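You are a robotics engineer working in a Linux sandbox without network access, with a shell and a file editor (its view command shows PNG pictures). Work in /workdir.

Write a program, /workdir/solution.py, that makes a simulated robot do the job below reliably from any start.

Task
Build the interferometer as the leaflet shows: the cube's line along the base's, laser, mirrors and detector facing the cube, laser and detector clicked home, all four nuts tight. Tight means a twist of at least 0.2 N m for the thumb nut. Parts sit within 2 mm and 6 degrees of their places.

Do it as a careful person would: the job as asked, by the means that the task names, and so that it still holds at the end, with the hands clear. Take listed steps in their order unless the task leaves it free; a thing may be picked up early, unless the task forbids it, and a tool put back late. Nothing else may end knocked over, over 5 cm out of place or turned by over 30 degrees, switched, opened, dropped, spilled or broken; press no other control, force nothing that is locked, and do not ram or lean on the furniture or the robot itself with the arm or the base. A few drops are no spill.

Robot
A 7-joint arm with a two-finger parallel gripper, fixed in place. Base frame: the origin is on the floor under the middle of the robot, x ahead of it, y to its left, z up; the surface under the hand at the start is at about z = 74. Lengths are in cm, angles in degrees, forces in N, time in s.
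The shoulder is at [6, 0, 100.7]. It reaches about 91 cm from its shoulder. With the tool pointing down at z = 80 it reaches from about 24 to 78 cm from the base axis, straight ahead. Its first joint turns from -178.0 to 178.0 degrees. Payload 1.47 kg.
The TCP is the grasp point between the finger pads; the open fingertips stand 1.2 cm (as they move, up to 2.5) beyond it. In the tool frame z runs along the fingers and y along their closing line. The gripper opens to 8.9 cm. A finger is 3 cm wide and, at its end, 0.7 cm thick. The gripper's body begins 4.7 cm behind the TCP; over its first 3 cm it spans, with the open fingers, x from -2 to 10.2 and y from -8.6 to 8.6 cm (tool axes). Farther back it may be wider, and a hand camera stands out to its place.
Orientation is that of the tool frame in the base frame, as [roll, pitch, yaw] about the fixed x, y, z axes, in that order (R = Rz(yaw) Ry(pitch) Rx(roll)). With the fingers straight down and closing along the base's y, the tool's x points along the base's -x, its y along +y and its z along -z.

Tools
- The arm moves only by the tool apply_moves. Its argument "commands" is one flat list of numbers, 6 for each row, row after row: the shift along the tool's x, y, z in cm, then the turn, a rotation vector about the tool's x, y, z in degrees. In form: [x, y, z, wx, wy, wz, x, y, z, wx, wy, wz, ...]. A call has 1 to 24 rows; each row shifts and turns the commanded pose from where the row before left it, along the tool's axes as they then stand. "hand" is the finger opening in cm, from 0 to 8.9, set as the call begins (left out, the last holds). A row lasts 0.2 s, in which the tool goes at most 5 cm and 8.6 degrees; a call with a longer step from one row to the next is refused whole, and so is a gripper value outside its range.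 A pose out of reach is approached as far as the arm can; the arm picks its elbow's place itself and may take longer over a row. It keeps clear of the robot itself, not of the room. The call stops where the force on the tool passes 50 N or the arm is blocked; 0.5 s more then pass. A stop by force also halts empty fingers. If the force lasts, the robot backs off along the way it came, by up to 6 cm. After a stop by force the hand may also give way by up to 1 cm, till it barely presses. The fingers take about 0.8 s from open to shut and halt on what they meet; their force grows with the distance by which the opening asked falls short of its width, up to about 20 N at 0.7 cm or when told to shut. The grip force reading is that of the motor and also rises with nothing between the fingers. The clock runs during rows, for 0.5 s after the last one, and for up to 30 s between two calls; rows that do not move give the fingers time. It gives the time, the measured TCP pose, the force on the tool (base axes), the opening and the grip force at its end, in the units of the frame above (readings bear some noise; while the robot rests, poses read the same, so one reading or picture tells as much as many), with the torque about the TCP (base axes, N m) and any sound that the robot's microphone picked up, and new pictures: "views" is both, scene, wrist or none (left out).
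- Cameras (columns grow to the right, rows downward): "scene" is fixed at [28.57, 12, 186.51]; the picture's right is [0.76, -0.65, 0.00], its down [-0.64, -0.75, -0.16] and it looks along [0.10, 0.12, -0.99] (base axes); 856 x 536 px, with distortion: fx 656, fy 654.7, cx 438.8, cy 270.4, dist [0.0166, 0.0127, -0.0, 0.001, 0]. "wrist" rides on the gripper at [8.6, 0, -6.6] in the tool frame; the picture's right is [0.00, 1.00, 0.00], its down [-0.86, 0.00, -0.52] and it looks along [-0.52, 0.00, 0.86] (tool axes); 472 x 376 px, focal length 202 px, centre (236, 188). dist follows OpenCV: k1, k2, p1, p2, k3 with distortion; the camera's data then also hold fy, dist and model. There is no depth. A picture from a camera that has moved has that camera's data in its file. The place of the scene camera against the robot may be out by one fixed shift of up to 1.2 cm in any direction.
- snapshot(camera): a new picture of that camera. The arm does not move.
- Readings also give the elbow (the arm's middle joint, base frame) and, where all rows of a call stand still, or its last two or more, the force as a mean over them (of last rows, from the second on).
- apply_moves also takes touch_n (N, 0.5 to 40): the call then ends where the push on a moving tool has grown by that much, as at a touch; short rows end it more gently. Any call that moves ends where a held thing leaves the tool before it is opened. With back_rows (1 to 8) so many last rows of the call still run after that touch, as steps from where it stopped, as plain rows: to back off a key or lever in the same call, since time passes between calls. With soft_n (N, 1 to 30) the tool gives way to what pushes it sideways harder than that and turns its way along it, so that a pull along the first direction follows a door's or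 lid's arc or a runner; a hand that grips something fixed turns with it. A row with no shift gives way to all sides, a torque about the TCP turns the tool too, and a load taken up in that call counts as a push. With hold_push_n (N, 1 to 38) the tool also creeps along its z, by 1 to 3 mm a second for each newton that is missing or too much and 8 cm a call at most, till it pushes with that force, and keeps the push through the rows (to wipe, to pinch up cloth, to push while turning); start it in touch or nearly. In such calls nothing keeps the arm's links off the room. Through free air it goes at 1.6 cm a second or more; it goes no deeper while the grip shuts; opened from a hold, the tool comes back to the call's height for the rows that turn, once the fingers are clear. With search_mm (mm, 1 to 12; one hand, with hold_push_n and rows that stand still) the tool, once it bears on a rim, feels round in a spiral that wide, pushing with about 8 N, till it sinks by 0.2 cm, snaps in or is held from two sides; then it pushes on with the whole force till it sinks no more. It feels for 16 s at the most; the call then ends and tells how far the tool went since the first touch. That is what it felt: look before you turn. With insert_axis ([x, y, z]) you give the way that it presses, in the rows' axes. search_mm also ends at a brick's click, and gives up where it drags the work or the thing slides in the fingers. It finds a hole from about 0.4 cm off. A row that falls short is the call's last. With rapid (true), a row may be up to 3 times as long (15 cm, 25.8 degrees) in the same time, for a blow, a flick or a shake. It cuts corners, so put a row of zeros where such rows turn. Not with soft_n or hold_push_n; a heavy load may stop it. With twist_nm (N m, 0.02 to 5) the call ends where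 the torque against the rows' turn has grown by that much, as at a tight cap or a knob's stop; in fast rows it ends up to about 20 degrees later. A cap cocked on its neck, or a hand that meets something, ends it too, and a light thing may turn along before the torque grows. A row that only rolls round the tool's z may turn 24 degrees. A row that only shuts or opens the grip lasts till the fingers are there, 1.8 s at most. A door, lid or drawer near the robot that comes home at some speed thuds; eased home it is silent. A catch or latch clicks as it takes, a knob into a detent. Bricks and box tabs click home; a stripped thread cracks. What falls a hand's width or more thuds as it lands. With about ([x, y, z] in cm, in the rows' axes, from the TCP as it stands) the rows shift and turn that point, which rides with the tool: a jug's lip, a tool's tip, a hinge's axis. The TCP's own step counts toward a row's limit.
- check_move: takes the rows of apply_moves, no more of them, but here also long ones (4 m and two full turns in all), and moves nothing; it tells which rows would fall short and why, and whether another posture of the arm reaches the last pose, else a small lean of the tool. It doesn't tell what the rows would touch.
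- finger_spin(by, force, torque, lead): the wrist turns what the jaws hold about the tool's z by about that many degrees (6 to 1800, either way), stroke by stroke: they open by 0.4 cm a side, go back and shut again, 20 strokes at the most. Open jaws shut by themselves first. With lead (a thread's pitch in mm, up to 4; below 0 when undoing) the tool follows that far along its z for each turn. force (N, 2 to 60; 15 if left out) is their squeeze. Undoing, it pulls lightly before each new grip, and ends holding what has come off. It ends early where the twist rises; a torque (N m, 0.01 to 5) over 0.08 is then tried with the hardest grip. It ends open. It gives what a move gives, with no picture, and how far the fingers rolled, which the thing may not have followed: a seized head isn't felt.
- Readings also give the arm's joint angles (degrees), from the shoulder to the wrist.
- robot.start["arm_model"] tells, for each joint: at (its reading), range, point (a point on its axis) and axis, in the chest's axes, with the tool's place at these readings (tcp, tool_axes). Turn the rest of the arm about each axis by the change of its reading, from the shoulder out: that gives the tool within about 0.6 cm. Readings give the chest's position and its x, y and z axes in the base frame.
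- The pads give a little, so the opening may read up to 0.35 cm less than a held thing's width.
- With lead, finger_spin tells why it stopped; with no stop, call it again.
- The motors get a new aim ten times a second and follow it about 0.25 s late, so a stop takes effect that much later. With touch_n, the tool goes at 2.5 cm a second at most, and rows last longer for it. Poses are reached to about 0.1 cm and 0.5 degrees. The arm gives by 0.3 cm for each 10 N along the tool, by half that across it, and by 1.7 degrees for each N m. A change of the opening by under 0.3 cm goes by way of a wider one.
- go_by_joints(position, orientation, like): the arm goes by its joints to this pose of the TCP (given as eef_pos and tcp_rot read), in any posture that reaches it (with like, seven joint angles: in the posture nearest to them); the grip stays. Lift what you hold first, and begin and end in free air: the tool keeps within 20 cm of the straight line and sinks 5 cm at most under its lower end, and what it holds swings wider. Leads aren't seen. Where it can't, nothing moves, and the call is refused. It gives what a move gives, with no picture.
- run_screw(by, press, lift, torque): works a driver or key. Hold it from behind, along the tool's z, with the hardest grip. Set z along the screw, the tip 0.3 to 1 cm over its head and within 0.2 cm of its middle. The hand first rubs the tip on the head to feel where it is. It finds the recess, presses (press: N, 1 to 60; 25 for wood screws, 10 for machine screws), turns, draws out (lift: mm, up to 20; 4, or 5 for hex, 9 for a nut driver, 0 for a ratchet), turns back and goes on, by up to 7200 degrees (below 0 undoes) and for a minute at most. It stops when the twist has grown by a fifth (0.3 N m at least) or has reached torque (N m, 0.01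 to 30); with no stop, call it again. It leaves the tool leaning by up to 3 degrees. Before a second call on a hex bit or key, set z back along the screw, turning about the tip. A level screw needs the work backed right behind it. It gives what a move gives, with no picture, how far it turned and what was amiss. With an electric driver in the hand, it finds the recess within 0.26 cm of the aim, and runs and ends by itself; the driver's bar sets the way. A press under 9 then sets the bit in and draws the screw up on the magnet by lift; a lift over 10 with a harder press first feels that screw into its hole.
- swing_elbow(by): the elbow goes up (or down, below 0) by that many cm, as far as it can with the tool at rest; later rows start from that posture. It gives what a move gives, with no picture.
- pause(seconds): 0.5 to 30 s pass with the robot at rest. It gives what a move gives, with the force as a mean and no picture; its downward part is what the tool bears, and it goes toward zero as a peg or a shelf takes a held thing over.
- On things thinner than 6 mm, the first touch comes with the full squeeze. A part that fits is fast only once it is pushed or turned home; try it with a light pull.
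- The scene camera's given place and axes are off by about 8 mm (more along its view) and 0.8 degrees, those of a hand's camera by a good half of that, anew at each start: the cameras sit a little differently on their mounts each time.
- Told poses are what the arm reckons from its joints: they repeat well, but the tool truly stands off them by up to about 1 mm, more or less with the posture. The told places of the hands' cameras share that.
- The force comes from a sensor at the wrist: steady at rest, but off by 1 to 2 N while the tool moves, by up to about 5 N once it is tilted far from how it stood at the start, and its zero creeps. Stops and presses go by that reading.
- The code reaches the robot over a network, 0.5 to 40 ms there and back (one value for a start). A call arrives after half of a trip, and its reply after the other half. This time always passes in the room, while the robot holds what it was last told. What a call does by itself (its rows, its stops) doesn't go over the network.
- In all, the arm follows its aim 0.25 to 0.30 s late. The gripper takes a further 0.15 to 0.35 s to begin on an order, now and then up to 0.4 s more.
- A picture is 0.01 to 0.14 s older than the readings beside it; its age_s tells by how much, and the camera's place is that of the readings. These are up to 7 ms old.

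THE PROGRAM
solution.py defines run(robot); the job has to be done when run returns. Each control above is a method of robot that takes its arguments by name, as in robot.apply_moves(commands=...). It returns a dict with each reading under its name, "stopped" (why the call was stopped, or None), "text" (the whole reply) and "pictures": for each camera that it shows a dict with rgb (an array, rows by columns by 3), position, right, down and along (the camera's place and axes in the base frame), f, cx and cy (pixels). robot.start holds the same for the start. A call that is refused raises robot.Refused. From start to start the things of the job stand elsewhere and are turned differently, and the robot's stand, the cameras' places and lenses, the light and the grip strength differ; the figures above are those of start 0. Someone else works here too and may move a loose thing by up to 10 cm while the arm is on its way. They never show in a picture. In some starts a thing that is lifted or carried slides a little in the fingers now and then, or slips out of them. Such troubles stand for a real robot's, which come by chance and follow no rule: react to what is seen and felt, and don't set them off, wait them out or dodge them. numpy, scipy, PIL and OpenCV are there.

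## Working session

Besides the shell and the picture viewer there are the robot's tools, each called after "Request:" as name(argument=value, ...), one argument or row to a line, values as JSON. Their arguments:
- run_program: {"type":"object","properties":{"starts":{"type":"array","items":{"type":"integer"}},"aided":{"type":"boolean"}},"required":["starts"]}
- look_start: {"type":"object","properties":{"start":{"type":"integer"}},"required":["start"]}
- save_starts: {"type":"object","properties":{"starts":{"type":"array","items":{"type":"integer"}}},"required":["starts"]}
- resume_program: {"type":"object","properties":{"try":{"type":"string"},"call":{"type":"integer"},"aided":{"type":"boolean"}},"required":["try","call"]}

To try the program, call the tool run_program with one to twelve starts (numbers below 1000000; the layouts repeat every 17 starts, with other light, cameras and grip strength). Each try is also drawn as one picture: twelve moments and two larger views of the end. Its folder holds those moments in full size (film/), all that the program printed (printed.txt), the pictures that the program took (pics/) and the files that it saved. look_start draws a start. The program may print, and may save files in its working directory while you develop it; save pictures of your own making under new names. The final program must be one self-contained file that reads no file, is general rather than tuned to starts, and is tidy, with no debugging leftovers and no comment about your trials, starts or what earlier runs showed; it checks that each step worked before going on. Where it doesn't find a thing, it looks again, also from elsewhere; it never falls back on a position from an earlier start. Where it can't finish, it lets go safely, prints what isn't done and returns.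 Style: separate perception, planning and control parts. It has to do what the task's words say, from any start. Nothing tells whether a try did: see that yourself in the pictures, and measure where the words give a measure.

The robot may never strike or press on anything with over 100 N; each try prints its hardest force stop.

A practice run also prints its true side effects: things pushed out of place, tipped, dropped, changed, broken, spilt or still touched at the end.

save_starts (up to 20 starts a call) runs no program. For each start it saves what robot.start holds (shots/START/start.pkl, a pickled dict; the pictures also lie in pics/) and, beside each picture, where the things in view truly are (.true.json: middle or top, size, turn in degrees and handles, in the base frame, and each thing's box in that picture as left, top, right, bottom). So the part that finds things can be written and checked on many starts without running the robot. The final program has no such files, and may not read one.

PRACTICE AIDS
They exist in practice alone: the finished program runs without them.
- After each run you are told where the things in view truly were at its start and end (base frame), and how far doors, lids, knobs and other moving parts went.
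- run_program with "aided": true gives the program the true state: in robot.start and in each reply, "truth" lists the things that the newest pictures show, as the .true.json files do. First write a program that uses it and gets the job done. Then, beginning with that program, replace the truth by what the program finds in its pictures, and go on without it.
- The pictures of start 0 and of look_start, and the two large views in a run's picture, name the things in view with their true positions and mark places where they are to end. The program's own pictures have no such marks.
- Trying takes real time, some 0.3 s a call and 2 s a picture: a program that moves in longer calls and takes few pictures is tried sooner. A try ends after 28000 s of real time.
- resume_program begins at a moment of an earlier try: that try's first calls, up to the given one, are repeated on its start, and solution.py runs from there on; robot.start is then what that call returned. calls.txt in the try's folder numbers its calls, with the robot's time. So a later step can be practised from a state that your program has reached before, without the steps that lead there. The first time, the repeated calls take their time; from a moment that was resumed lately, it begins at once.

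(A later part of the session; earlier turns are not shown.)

```bash
cd /workdir && for r in 022_start206 022_start211 022_start209; do echo "== $r"; grep -B8 -A3 "heard: .*pop" runs/$r/trace.txt | cut -c1-250; done
```

```text
== 022_start206
245 427 glide<move<aim {'touch_n': 8} 1 [34.81, 45.02, 82.99] e [-0.02, 0.0, -0.02] [-0.1, -0.2, 0.3] F [0.1, 0.0, -0.4] [0.02, 0.01, -0.01] w 2.01 J4 112 
246 429 glide<move<aim {'touch_n': 8} 4 [34.79, 45.04, 80.33] e [-0.04, 0.02, -0.08] [-0.1, -0.3, 0.3] F [0.0, -0.1, -0.5] [0.02, 0.0, 0.0] w 2.01 J4 113 
247 429 look<look<check_grip {'views': 'wrist'} 1 [34.8, 45.05, 80.38] e [-0.03, 0.03, -0.03] [-0.1, -0.2, 0.3] F [0.08, -0.08, -0.56] [0.02, 0.0, 0.0] w 2.01 J4 113 
   # shift 0.02 d0.09 a0.2 e0.82
   # base [ 0.03  0.02 -0.  ] 0.00 e0.71
248 430 glide<move<aim {'touch_n': 8} 1 [34.8, 45.05, 80.37] e [-0.04, 0.03, -0.04] [-0.1, -0.2, 0.3] F [0.0, -0.1, -0.6] [0.03, 0.0, -0.01] w 2.01 J4 113 
249 433 glide<lower_home<insert {'touch_n': 4} 15 [34.82, 45.06, 79.42] e [-0.02, 0.04, 0.51] [-0.1, -0.2, 0.3] F [0.0, 0.4, -1.5] [0.05, 0.06, -0.01] w 2.01 J4 113 heard: snap | stopped in row 13: the force on the tool changed by as much as was aske
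   # lowered [-0.02  0.04  0.01] [0.0, 0.4, -1.5]
250 435 set_hand<let_go<carry_out {'hand': 2.7} 1 [34.84, 45.01, 79.47] e [0.0, -0.01, 0.05] [-0.1, -0.2, -0.2] F [-0.11, 0.2, -0.25] [0.0, -0.01, 0.0] w 2.72 J4 113 heard: pop
251 436 glide<move<back_off  4 [34.85, 45.01, 81.47] e [0.02, -0.0, 0.0] [0.0, 0.0, 0.0] F [0.2, -0.2, 0.1] [0.03, 0.03, -0.01] w 2.72 J4 112 
252 437 glide<back_off<let_go  1 [34.85, 44.99, 83.5] e [0.02, -0.02, 0.03] [0.0, 0.0, 0.0] F [0.5, -0.2, -0.2] [0.02, 0.08, 0.0] w 2.72 J4 112 
253 439 set_hand<travel<look_from {'hand': 8.8} 1 [34.88, 45.0, 83.47] e [0.05, -0.01, 0.0] [-0.1, 0.1, 0.0] F [0.06, 0.0, 0.23] [0.03, 0.02, 0.01] w 8.76 J4 112 
== 022_start211
203 351 glide<move<aim {'touch_n': 8} 1 [48.94, 45.02, 83.03] e [-0.01, 0.02, 0.01] [0.1, 0.2, -0.3] F [0.2, 0.3, -0.6] [-0.04, 0.04, -0.01] w 2.0 J4 87 
204 353 glide<move<aim {'touch_n': 8} 4 [48.93, 44.99, 80.39] e [-0.02, -0.01, -0.03] [0.1, 0.2, -0.3] F [0.3, 0.2, -0.5] [-0.02, 0.06, 0.0] w 2.0 J4 88 
205 354 look<look<check_grip {'views': 'wrist'} 1 [48.93, 44.99, 80.41] e [-0.02, -0.01, -0.01] [0.1, 0.2, -0.3] F [0.23, 0.25, -0.59] [-0.01, 0.06, 0.0] w 2.0 J4 88 
   # shift 0.04 d0.12 a1.8 e0.52
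   # base [-0.02  0.04  0.  ] -0.00 e0.60
206 355 glide<move<aim {'touch_n': 8} 1 [48.93, 44.99, 80.41] e [-0.02, -0.02, -0.01] [0.1, 0.2, -0.3] F [0.1, 0.1, -0.7] [-0.02, 0.02, 0.0] w 2.0 J4 88 
207 358 glide<lower_home<insert {'touch_n': 4} 15 [48.95, 45.04, 79.5] e [-0.0, 0.03, 0.58] [0.1, 0.2, -0.3] F [1.3, 1.4, -1.6] [0.0, 0.06, 0.01] w 2.0 J4 88 heard: snap | stopped in row 13: the force on the tool changed by as much as was asked; the 
   # lowered [-0.    0.03  0.08] [1.3, 1.4, -1.6]
208 359 set_hand<let_go<carry_out {'hand': 2.7} 1 [48.95, 45.07, 79.61] e [-0.0, 0.06, 0.11] [0.1, 0.2, 0.2] F [0.4, 0.33, -0.4] [-0.03, 0.04, -0.01] w 2.73 J4 88 heard: pop
209 360 glide<move<back_off  4 [48.9, 45.05, 81.64] e [-0.04, -0.02, 0.03] [0.0, 0.0, 0.0] F [0.4, 0.0, 0.0] [0.01, 0.07, -0.01] w 2.73 J4 88 
210 361 glide<back_off<let_go  1 [48.94, 45.03, 83.62] e [0.0, -0.04, 0.01] [0.0, 0.0, 0.0] F [0.4, 0.2, 0.0] [-0.02, 0.08, -0.02] w 2.73 J4 87 
211 363 set_hand<travel<look_from {'hand': 8.8} 1 [48.91, 45.04, 83.57] e [-0.03, -0.03, -0.04] [0.0, 0.0, 0.0] F [0.22, 0.09, 0.16] [0.0, 0.05, -0.01] w 8.8 J4 87 
--
   # base [-0.03  0.04  0.  ] -0.02 e0.64
556 972 glide<move<aim {'touch_n': 8} 1 [48.45, 34.57, 80.46] e [-0.06, 0.01, 0.03] [-0.2, 0.1, -0.0] F [-1.1, 0.8, -1.5] [-0.11, 0.15, 0.11] w 0.32 J4 109 
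557 975 glide<lower_home<insert {'touch_n': 4} 14 [48.45, 34.58, 79.87] e [-0.06, 0.02, 0.84] [0.2, 0.3, 0.1] F [-0.5, 0.1, 0.4] [-0.15, 0.04, 0.05] w 0.32 J4 109 stopped in row 10: the force on the tool changed by as much as was asked; the commanded
   # lowered [-0.06  0.02  0.34] [-0.5, 0.1, 0.4]
558 986 press<lower_home<insert {'hold_push_n': 8, 'insert_axis': [-0.372987782575809, 0.00485811706689479, 0.9278235353491233], 'search_mm': 3} 3 [48.12, 34.83, 79.53] e [-0.39, 0.27, -0.34] [0.5, 1.0, 0.5] F [-0.85, -0.87, 6.37] [-0.09, 0.09, 0.22]
559 987 glide<press<lower_home {'touch_n': 0.5} 3 [48.12, 34.85, 79.54] e [0.0, 0.02, 0.31] [-0.0, -0.1, 0.1] F [0.9, 1.6, -1.3] [-0.02, 0.17, 0.24] w 0.32 J4 110 stopped in row 1: the force on the tool changed by as much as was asked; the commanded 
   # searched [-0.39  0.29  0.01]
   # lowered [-0.39  0.29  0.01] [0.9, 1.6, -1.3]
560 989 set_hand<let_go<carry_out {'hand': 1.1} 1 [48.12, 34.85, 79.54] e [0.0, 0.02, 0.0] [-0.0, -0.1, 0.1] F [-0.23, 0.12, 0.51] [0.06, 0.06, 0.0] w 1.08 J4 110 heard: pop
561 990 glide<move<back_off  4 [47.52, 35.37, 81.41] e [-0.05, -0.01, 0.02] [0.1, -0.0, -0.1] F [-0.2, -0.2, 0.6] [0.05, 0.02, -0.01] w 1.08 J4 109 
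562 991 glide<back_off<let_go  1 [46.97, 35.86, 83.22] e [-0.04, -0.05, -0.02] [0.0, -0.0, -0.1] F [-0.1, 0.4, 0.8] [-0.03, 0.05, -0.03] w 1.08 J4 109 
563 993 set_hand<travel<look_from {'hand': 8.8} 1 [46.97, 35.89, 83.24] e [-0.04, -0.02, 0.0] [0.0, -0.0, -0.1] F [-0.27, -0.18, 0.72] [0.02, 0.02, -0.01] w 8.8 J4 109 
== 022_start209
638 1141 glide<move<aim {'touch_n': 8} 1 [41.57, 27.44, 85.51] e [0.0, 0.01, 0.01] [-0.0, 0.1, 0.2] F [-0.8, -0.2, -1.7] [-0.06, 0.04, -0.02] w 0.31 J4 130 
639 1144 glide<move<aim {'touch_n': 8} 7 [41.5, 27.41, 80.33] e [-0.07, -0.02, -0.07] [-0.1, 0.1, 0.2] F [-0.5, -0.2, -2.2] [-0.07, 0.07, -0.01] w 0.31 J4 133 
640 1145 look<look<check_grip {'views': 'wrist'} 1 [41.52, 27.41, 80.36] e [-0.05, -0.02, -0.04] [-0.0, 0.1, 0.2] F [-0.5, -0.13, -1.85] [-0.07, 0.06, 0.0] w 0.31 J4 133 
   # shift 0.05 d0.08 a0.3 e0.72
   # base [ 0.03  0.03 -0.  ] 0.06 e0.76
641 1146 glide<move<aim {'touch_n': 8} 1 [41.6, 27.36, 80.44] e [-0.06, 0.0, 0.02] [0.2, 0.2, -0.2] F [-0.3, -0.2, -1.6] [-0.08, 0.09, -0.01] w 0.31 J4 133 
642 1149 glide<lower_home<insert {'touch_n': 4} 14 [41.58, 27.41, 79.51] e [-0.08, 0.05, 0.49] [0.2, 0.2, -0.2] F [-0.2, -0.1, -1.5] [0.01, 0.07, -0.03] w 0.31 J4 133 stopped in row 13: the force on the tool changed by as much as was asked; the comma
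   # lowered [-0.08  0.05 -0.01] [-0.2, -0.1, -1.5]
643 1150 set_hand<let_go<carry_out {'hand': 1.1} 1 [41.66, 27.35, 79.49] e [0.0, -0.01, -0.02] [0.1, -0.3, -0.2] F [-0.7, -0.47, -0.09] [0.04, -0.05, -0.01] w 1.09 J4 133 heard: pop
644 1152 glide<move<back_off  4 [41.64, 27.31, 81.52] e [-0.03, -0.03, 0.03] [0.1, 0.0, 0.1] F [-0.5, -0.2, 0.1] [0.05, -0.05, -0.01] w 1.09 J4 132 
645 1152 glide<back_off<let_go  1 [41.67, 27.26, 83.49] e [-0.02, -0.06, 0.0] [0.1, -0.0, 0.0] F [-0.6, -0.3, 0.2] [0.06, -0.06, -0.01] w 1.09 J4 132 
646 1154 set_hand<travel<look_from {'hand': 8.8} 1 [41.63, 27.31, 83.51] e [-0.06, -0.01, 0.02] [0.1, -0.0, 0.0] F [-0.58, -0.05, 0.07] [0.04, -0.06, -0.02] w 8.84 J4 132 
```

```bash
cd /workdir && for r in 018_start46 019_start100 020_start131; do echo "== $r"; grep -B8 -A2 "heard: .*pop" runs/$r/trace.txt | cut -c1-250; done; grep -ho "heard: [^|]*" runs/02*/trace.txt | sort | uniq -c | sort -rn | head -20
```

```text
== 018_start46
602 1040 glide<move<aim {'touch_n': 8} 7 [41.7, 27.36, 80.06] e [0.06, 0.01, -0.03] [0.2, 0.2, 0.1] F [-0.1, 0.5, -2.0] [-0.2, 0.08, -0.02] w 0.33 J4 133 
603 1041 look<look<check_grip {'views': 'wrist'} 1 [41.72, 27.36, 80.08] e [0.08, 0.01, -0.01] [0.1, 0.2, 0.1] F [-0.44, 0.05, -1.92] [-0.15, 0.05, -0.02] w 0.33 J4 133 
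   # hand ['[0.03 0.   0.07] [ 0.09 -0.05 -0.14] 0.50', '[0.03 0.   0.23] [-0.08  0.14 -0.16] 0.56']
   # shift 0.09 e0.50 sunk 0.00
   # base [-0.06  0.05  0.  ] 0.11 e0.72
604 1042 glide<move<aim  1 [41.7, 27.37, 80.12] e [0.06, 0.01, -0.02] [0.2, 0.1, -0.0] F [-0.4, 0.0, -1.9] [-0.13, 0.05, -0.01] w 0.33 J4 133 
605 1045 glide<lower_home<insert {'touch_n': 4} 14 [41.62, 27.38, 79.4] e [-0.02, 0.02, 0.66] [0.2, 0.1, 0.1] F [-0.2, 0.2, -1.7] [-0.09, 0.04, -0.05] w 0.33 J4 133 stopped in row 11: the force on the tool changed by as much as was asked; the command
   # lowered [-0.02  0.02  0.16] [-0.2, 0.2, -1.7]
606 1046 set_hand<let_go<carry_out {'hand': 1.1} 1 [41.75, 27.37, 79.39] e [0.11, 0.01, -0.01] [0.2, 0.1, 0.1] F [-1.35, -0.46, 0.41] [-0.03, -0.07, -0.01] w 1.08 J4 133 heard: pop
607 1048 glide<move<back_off  4 [41.71, 27.36, 81.41] e [-0.04, -0.01, 0.02] [0.0, 0.0, 0.0] F [-0.3, -0.1, 0.0] [0.01, -0.04, -0.01] w 1.08 J4 132 
608 1048 glide<back_off<let_go  1 [41.67, 27.33, 83.34] e [-0.08, -0.04, -0.05] [-0.0, 0.0, -0.1] F [-0.9, 0.0, -0.1] [-0.03, -0.12, 0.0] w 1.08 J4 132 
== 019_start100
796 1394 glide<move<aim {'touch_n': 8} 1 [34.56, 27.36, 85.42] e [0.04, 0.01, 0.06] [0.1, 0.1, 0.0] F [-1.0, 0.9, -3.4] [-0.27, -0.06, -0.03] w 0.31 J4 142 
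797 1397 glide<move<aim {'touch_n': 8} 7 [34.56, 27.33, 80.26] e [0.04, -0.02, -0.0] [0.2, 0.1, 0.0] F [-1.2, 1.0, -3.6] [-0.27, -0.1, -0.02] w 0.31 J4 144 
798 1397 look<look<check_grip {'views': 'wrist'} 1 [34.58, 27.35, 80.3] e [0.06, 0.0, 0.04] [0.1, 0.1, 0.0] F [-1.26, 1.05, -3.39] [-0.27, -0.1, -0.03] w 0.31 J4 144 
   # shift 0.05 d0.02 a0.4 e0.77
   # base [0.02 0.03 0.  ] 0.10 e0.71
799 1398 glide<move<aim {'touch_n': 8} 1 [34.45, 27.42, 80.33] e [-0.07, 0.06, 0.05] [-0.0, -0.1, -0.1] F [-0.7, 1.2, -3.5] [-0.31, -0.01, -0.03] w 0.31 J4 144 
800 1402 glide<lower_home<insert {'touch_n': 4} 14 [34.44, 27.39, 79.35] e [-0.08, 0.03, 0.47] [-0.1, 0.0, -0.0] F [-1.0, 0.7, -2.6] [-0.17, -0.09, -0.06] w 0.31 J4 144 stopped in row 14: the force on the tool changed by as much as was asked; the com
   # lowered [-0.08  0.03 -0.03] [-1.0, 0.7, -2.6]
801 1403 set_hand<let_go<carry_out {'hand': 1.1} 1 [34.51, 27.45, 79.29] e [-0.01, 0.09, -0.06] [-0.1, 0.0, -0.0] F [-1.21, 0.71, -1.52] [-0.16, -0.15, -0.03] w 1.09 J4 144 heard: pop
802 1405 glide<move<back_off  4 [34.51, 27.43, 81.27] e [0.0, -0.02, -0.02] [0.0, 0.0, 0.0] F [-1.0, 1.0, -1.1] [-0.17, -0.17, -0.03] w 1.09 J4 144 
803 1405 glide<back_off<let_go  1 [34.49, 27.4, 83.27] e [-0.02, -0.05, -0.02] [0.0, 0.0, 0.0] F [-1.0, 0.8, -1.4] [-0.14, -0.15, -0.03] w 1.09 J4 143 
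== 020_start131
554 988 glide<move<aim {'touch_n': 8} 1 [44.08, 35.69, 83.66] e [-0.05, 0.02, 0.02] [0.0, 0.2, -0.1] F [0.0, 0.1, 0.4] [-0.05, 0.0, 0.02] w 0.8 J4 115 
555 991 glide<move<aim {'touch_n': 8} 4 [44.15, 35.64, 81.04] e [0.02, -0.03, 0.0] [0.1, 0.2, -0.1] F [0.2, 0.1, 0.5] [-0.04, 0.05, 0.01] w 0.8 J4 116 
556 992 look<look<check_grip {'views': 'wrist'} 1 [44.13, 35.64, 81.03] e [0.0, -0.03, -0.01] [0.0, 0.2, -0.1] F [0.19, 0.11, 0.46] [-0.05, 0.04, 0.01] w 0.8 J4 116 
   # shift 0.04 d0.05 a0.2 e0.77
   # base [ 0.04 -0.    0.  ] 0.04 e0.74
557 993 glide<move<aim {'touch_n': 8} 1 [44.14, 35.64, 81.03] e [0.0, -0.02, -0.01] [0.1, 0.2, -0.1] F [0.2, 0.1, 0.3] [-0.05, 0.04, 0.02] w 0.8 J4 116 
558 996 glide<lower_home<insert {'touch_n': 4} 15 [44.16, 35.68, 80.01] e [0.02, 0.02, 0.47] [0.0, 0.2, -0.1] F [0.3, 0.3, 0.7] [-0.06, 0.03, 0.03] w 0.8 J4 116 stopped in row 13: the force on the tool changed by as much as was asked; the commanded p
   # lowered [ 0.02  0.02 -0.03] [0.3, 0.3, 0.7]
559 997 set_hand<let_go<carry_out {'hand': 1.5} 1 [44.24, 35.68, 80.07] e [0.1, 0.02, 0.06] [0.0, 0.2, -0.1] F [1.16, -0.45, 1.27] [-0.07, 0.03, 0.01] w 1.47 J4 116 heard: pop
560 998 glide<move<back_off  4 [44.15, 35.7, 82.01] e [-0.09, 0.02, -0.06] [0.0, 0.0, 0.0] F [0.2, -0.2, 0.4] [0.0, 0.03, 0.01] w 1.47 J4 116 
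561 999 glide<back_off<let_go  1 [44.1, 35.66, 84.04] e [-0.13, -0.01, -0.03] [0.0, 0.0, 0.0] F [0.4, 0.0, 0.4] [-0.02, 0.06, 0.02] w 1.47 J4 115 
     93 heard: snap 
     38 heard: thud
     14 heard: pop
      4 heard: snap
      3 heard: thud 
      1 heard: thud, thud
```

```bash
cd /workdir && ls runs/022_start209 runs/022_start209/film | head -40; grep -h "heard" runs/022_start209/calls.txt | head; head -3 runs/022_start209/calls.txt | cut -c1-200
```

```text
runs/022_start209:
calls.txt
film
film.png
log.pkl
pics
printed.txt
solution.py
trace.txt

runs/022_start209/film:
00_0s.png
01_47s.png
02_101s.png
03_207s.png
04_332s.png
05_514s.png
06_708s.png
07_879s.png
08_1085s.png
09_1557s.png
10_1987s.png
11_2459s.png
1 7.7 s go_by_joints
2 8.5 s apply_moves
3 10.8 s go_by_joints
```

```bash
cd /workdir && for f in $(grep -l "heard: .*pop" runs/*/trace.txt); do echo "== $f"; grep -E "heard: .*(pop|snap|click)" $f | awk '{printf "%s %s ", $1, $3; for(i=1;i<=NF;i++){ if($i=="w") printf "w=%s ", $(i+1); if($i=="heard:") printf "%s",$(i+1)}; print ""}' | tr '\n' ';'; echo; done
```

```text
== runs/013_start21/trace.txt
282 glide<lower_home<insert w=2.59 snap;283 set_hand<let_go<insert w=3.29 pop;314 press<click_home<insert w=1.99 snap;379 press<lower_home<insert w=2.4 pop;
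== runs/013_start23/trace.txt
217 glide<lower_home<insert w=2.6 snap;218 set_hand<let_go<insert w=3.32 pop;249 press<lower_home<insert w=2.0 snap;
== runs/018_start34/trace.txt
230 glide<lower_home<insert w=2.6 snap;231 set_hand<let_go<carry_out w=3.28 pop;263 glide<lower_home<insert w=1.99 snap;
== runs/018_start46/trace.txt
225 press<click_home<insert w=2.6 snap;259 glide<lower_home<insert w=2.0 snap;606 set_hand<let_go<carry_out w=1.08 pop;
== runs/018_start47/trace.txt
172 glide<lower_home<insert w=2.59 snap;207 glide<lower_home<insert w=1.98 snap;208 set_hand<let_go<carry_out w=2.72 pop;
== runs/019_start100/trace.txt
206 glide<lower_home<insert w=2.6 snap;242 press<lower_home<insert w=2.0 snap;801 set_hand<let_go<carry_out w=1.09 pop;
== runs/019_start116/trace.txt
174 glide<lower_home<insert w=2.6 snap;207 glide<lower_home<insert w=2.0 snap;780 set_hand<let_go<carry_out w=1.08 pop;
== runs/020_start119/trace.txt
342 glide<lower_home<insert w=2.6 snap;343 set_hand<let_go<carry_out w=3.28 pop;375 glide<lower_home<insert w=1.99 snap;
== runs/020_start131/trace.txt
226 press<lower_home<insert w=2.6 snap;340 glide<lower_home<insert w=1.99 snap;559 set_hand<let_go<carry_out w=1.47 pop;
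== runs/021_start147/trace.txt
185 glide<lower_home<insert w=2.6 snap;186 set_hand<let_go<carry_out w=3.28 pop;218 glide<lower_home<insert w=2.8 snap;
== runs/021_start148/trace.txt
411 glide<lower_home<insert w=2.6 snap;445 glide<lower_home<insert w=2.0 snap;446 set_hand<let_go<carry_out w=2.72 pop;
== runs/021_start152/trace.txt
353 glide<lower_home<insert w=2.59 snap;354 set_hand<let_go<carry_out w=3.29 pop;453 glide<lower_home<insert w=2.0 snap;454 set_hand<let_go<carry_out w=2.74 pop;
== runs/022_start206/trace.txt
215 glide<lower_home<insert w=2.6 snap;249 glide<lower_home<insert w=2.01 snap;250 set_hand<let_go<carry_out w=2.72 pop;
== runs/022_start209/trace.txt
170 glide<lower_home<insert w=2.58 snap;205 press<lower_home<insert w=2.01 snap;643 set_hand<let_go<carry_out w=1.09 pop;
== runs/022_start211/trace.txt
172 glide<lower_home<insert w=2.59 snap;207 glide<lower_home<insert w=2.0 snap;208 set_hand<let_go<carry_out w=2.73 pop;560 set_hand<let_go<carry_out w=1.08 pop;
== runs/023_start215/trace.txt
327 glide<lower_home<insert w=2.6 snap;328 set_hand<let_go<carry_out w=3.28 pop;361 press<lower_home<insert w=2.79 snap;
== runs/024_start229/trace.txt
359 glide<lower_home<insert w=2.58 snap;360 set_hand<let_go<carry_out w=3.26 pop;393 glide<lower_home<insert w=2.01 snap;
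== runs/024_start237/trace.txt
208 glide<lower_home<insert w=2.6 snap;268 press<click_home<insert w=2.0 snap;990 set_hand<let_go<carry_out w=1.09 pop;
== runs/025_start305/trace.txt
376 glide<lower_home<insert w=2.59 snap;470 glide<lower_home<insert w=1.99 snap;471 set_hand<let_go<carry_out w=2.71 pop;
```

```bash
cd /workdir && cat w/mk.sh; cat w/common.py | head -80; cat src/32_clear.py
```

```text
#!/bin/bash
export OMP_NUM_THREADS=1 OPENBLAS_NUM_THREADS=1; cd /workdir; cat src/*.py w/common.py $1 > w/t_$$.py; shift; python3 w/t_$$.py "$@"; rm w/t_$$.py
import pickle,time,sys
sys.path.insert(0,'/workdir/w')
from mont import montage
np.set_printoptions(precision=2,suppress=True,linewidth=170)
def load(s):
    d=pickle.load(open(f'/workdir/data/s{s}.pkl','rb')); o=Optics(Pose(*d['corr'])); V={}
    for l in d['log']: V.setdefault(l['tag'],[]).append(View(l['pic'],Pose(*l['tool']),l['width'],o))
    return V,Pose(*d['base']),o,d
TRUTH=pickle.load(open('/workdir/data/truth.pkl','rb'))
NAMES={'beam splitter cube':CUBE,'aperture slide':APERTURE,'lens slide':LENS,'mirror mount':MIRROR,'wave plate slide':WAVE_PLATE,'filter slide':FILTER,'drying cartridge':CARTRIDGE,'housing wall':WALL,'clear lid':LID,'corner sleeve':SLEEVE,'laser module':LASER,'detector module':DETECTOR,'thumb nut':NUT}
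def truth_pose(e):
    k=NAMES[e['name']]; c=np.array(e['centre'],float)-[0,0,0.05]; y=e['yaw'] or 0
    if k is MIRROR: P=level(c,y+180); P.p+=0.2*P.R[:,0]
    elif k is DETECTOR: P=level(c,y+90); P.p-=0.1*P.R[:,0]
    elif k is LID: P=level(c,y); P.p[2]=e['foot_top_z'][0]+0.2
    else: P=level(c,y)
    return k,P
def mosaic(views,b,x0,x1,y0,y1,z,cell):
    x,y=np.meshgrid(np.arange(x0,x1,cell),np.arange(y1,y0,-cell)); g=b(np.dstack([x,y,np.full(x.shape,z)]))
    tot=np.zeros(x.shape+(3,)); w=np.zeros(x.shape)+1e-12
    for v in views:
        k=v.sample((v.hand_depth>99).astype(np.float32),g)*(np.sum((g-v.camera.p)**2,2)/600)**-8
        tot+=k[...,None]*v.sample(v.tone,g); w+=k
    return np.clip(tot/w[...,None],0,255).astype(np.uint8)
KINDS={k.name:k for k in (CUBE,MIRROR,DETECTOR,LASER,CARTRIDGE,LENS,APERTURE,FILTER,WAVE_PLATE,SLEEVE,NUT,WALL,LID,BOARD,TRAY,LEAFLET)}
def load_world(s):
    V,b,o,d=load(s); o.balance=white_balance(V['base'],b); W=World(b); W.outline,th=pickle.load(open(f'/workdir/data/big{s}.pkl','rb'))
    W.things+=[Thing(KINDS[n],Pose(p,R)) for n,p,R in th]
    return V,W
def draw(im,v,shape,P,col=(0,255,0),sc=1,off=(0,0)):
    e=shape.edges@P.R.T; pts=e[:,0]+P.p; f=np.einsum('nkj,nj->nk',e[:,2:],unit(v.camera.p-pts))
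    ok=np.where(shape.smooth,f[:,0]*f[:,1]<0,f.max(1)>0.05)
    for u,w in (v.project(pts[ok])-off+0.5)*sc-0.5:
        if 0<=u<im.shape[1]-1 and 0<=w<im.shape[0]-1: im[int(w+.5),int(u+.5)]=col
def crop(v,p,r,size=160,things=()):
    c=v.project(p); rad=r*v.f/v.camera.local(p)[2]; sc=size/(2*rad); off=c-rad
    M=np.array([[sc,0,(0.5-off[0])*sc-0.5],[0,sc,(0.5-off[1])*sc-0.5]])
    im=np.clip(cv2.warpAffine(v.tone,M,(size,size),flags=cv2.INTER_CUBIC),0,255).astype(np.uint8)
    for sh,P,col in things: draw(im,v,sh,P,col,sc,off)
    return im
def fit_params(make,x0,inst,slack=None,reaches=(3,2,1.5,1.2,1.2),faint=7):
    """make(x)->Shape; inst=[[pose,[(view,depth)]]]. Gauss-Newton on the edge offsets, poses eliminated."""
    x=np.array(x0,float)+0.00137; n=len(x)
    for reach in reaches:
        sh=make(x); D=[]
        for k in range(n):
            for eps in (1e-4,-1e-4):
                s2=make(x+eps*np.eye(n)[k])
                if len(s2.edges)==len(sh.edges): D.append((s2.edges[:,0]-sh.edges[:,0])/eps); break
        D=np.array(D); from scipy.spatial import cKDTree; tree=cKDTree(sh.edges[:,0]); H=np.eye(n)*4; g=np.zeros(n); res=[]
        for it in inst:
            if slack is not None: it[0]=fit_edges(sh,it[0],it[1],slack,reaches=(reach,),faint=faint)[0]
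            P=it[0]; J=[];O=[];Wt=[]
            for v,dep in it[1]:
                pts,ac,of,st=match_edges(v,sh,P,reach,dep)
                if not len(pts): continue
                idx=tree.query(P.local(pts))[1]; c=v.camera; lo=c.local(pts)
                sl=np.c_[ac,-(ac*lo[:,:2]).sum(1)/lo[:,2]]*v.f/lo[:,2:]@c.R.T
                J.append(np.c_[np.einsum('knj,nj->nk',D[:,idx]@P.R.T,sl),sl,np.cross(pts-P.p,sl)]); O.append(of); Wt.append(np.clip((st/faint-0.5)/1.5,0,1)/(1+(of/(0.4*reach))**2))
            if not J: continue
            J=np.vstack(J);O=np.concatenate(O);Wt=np.concatenate(Wt); A=J.T*Wt@J; bb=J.T*Wt@O; res.append(O[Wt>0.2])
            if slack is None: H+=A[:n,:n]; g+=bb[:n]
            else:
                Ci=np.linalg.inv(A[n:,n:]+np.diag(1/np.r_[slack[:3],np.radians(slack[3:])]**2)); H+=A[:n,:n]-A[:n,n:]@Ci@A[n:,:n]; g+=bb[:n]-A[:n,n:]@Ci@bb[n:]
        x+=np.linalg.solve(H,g)
    r=np.concatenate(res); print('  x',x.round(3).tolist(),'n',len(r),'mad %.2f'%np.median(abs(r))); return x
def hd(views): return [(v,v.hand_depth) for v in views]
def load_close(s):
    L=pickle.load(open(f'/workdir/runs/005_start{s}/shots.pkl','rb')); o=Optics(); G=[]
    for p in L:
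        v=View(p,Pose(p['tcp'],p['R']),p['width'],o)
        if not G or G[-1][0]!=p['tag'] or (len(G[-1][1])==4 and p['tag']!='base'): G.append((p['tag'],[]))
        G[-1][1].append(v)
    V,W=load_world(s); b=calibrate(G[0][1],W.base.pose,o); o.balance=white_balance(G[0][1],b); W.move_base(b)
    return G[1:],W
def truth_world(s):
    V,W=load_world(s); views=V['survey']+V['close']+V['base'][:2]
    try: W.things+=[Thing(KINDS[n],Pose(p,R)) for n,p,R in pickle.load(open(f'data/things{s}.pkl','rb'))]
    except FileNotFoundError:
        S=[Sight(v,W) for v in views]; n=len(W.things)


def box_gaps(p, R, half, q, S, size):
    """Gaps between pairs of boxes along their best separating axis; below 0 where they overlap."""
    T, t = np.einsum("nji,njk->nik", R, S), np.einsum("nji,nj->ni", R, q - p)
    A, i, j = np.abs(T), [1, 2, 0], [2, 0, 1]
    own = np.abs(t) - half - np.einsum("nij,nj->ni", A, size)
    other = np.abs(np.einsum("nij,ni->nj", T, t)) - size - np.einsum("nij,ni->nj", A, half)
    crossed = (np.abs(t[:, j, None] * T[:, i] - t[:, i, None] * T[:, j]) - half[:, i, None] * A[:, j]
               - half[:, j, None] * A[:, i] - size[:, None, i] * A[:, :, j] - size[:, None, j] * A[:, :, i])
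    crossed = np.where(A < 0.995, crossed / np.sqrt(np.maximum(1 - T ** 2, 0.009)), -np.inf)
    return np.maximum(np.maximum(own, other).max(1), crossed.max((1, 2)))


class Boxes:
    """Solids, stacked for quick tests of clearance."""

    FAR = 3.0

    def __init__(self, solids):
        self.p, self.R = np.array([s.pose.p for s in solids]), np.array([s.pose.R for s in solids])
        self.half, self.round = np.array([s.half for s in solids]), np.array([s.round for s in solids])
        self.top = self.p[:, 2] + (np.abs(self.R[:, 2]) * self.half).sum(1)

    def gaps(self, moving, pose=Pose()):
        """For each solid, its gap to the nearest of the moving ones at that pose (FAR at most)."""
        p, R = pose(moving.p), pose.R @ moving.R
        apart = np.abs(np.einsum("mnj,njk->mnk", p[:, None] - self.p, self.R)) - self.half
        a, b = np.nonzero(apart.max(2) < np.linalg.norm(moving.half, axis=1)[:, None] + self.FAR)
        gaps = box_gaps(p[a], R[a], moving.half[a], self.p[b], self.R[b], self.half[b])
        close = self.round[b] & (gaps < 1)
        if close.any():     # a cylinder is what turned boxes have in common
            m, n = a[close], b[close]
            x, y, _ = np.einsum("nji,nj->in", self.R[n], R[m, :, 1])
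            for extra in (0, 30, 60):
                turned = self.R[n] @ turn(EZ, np.degrees(np.arctan2(y, x)) + extra)
                gaps[close] = np.maximum(gaps[close], box_gaps(p[m], R[m], moving.half[m], self.p[n], turned, self.half[n]))
        least = np.full(len(self.p), self.FAR)
        np.minimum.at(least, b, gaps)
        return least

    def clearance(self, moving, pose=Pose()):
        return float(self.gaps(moving, pose).min())


@cache
def hand_boxes(width, shut=None):
    return Boxes(hand_solids(width, shut) + [CAMERA_POD])


def bench_solid(world, blanket=0.0):
    return block((-200, -200, world.table - 50), (200, 200, world.table + blanket))


def obstacles(world, without=None, blanket=0.0):
    """The bench top and all things on it."""
    return Boxes([bench_solid(world, blanket)] + world.bumps
                 + [solid for thing in world.things if thing is not without for solid in thing.solids])
```

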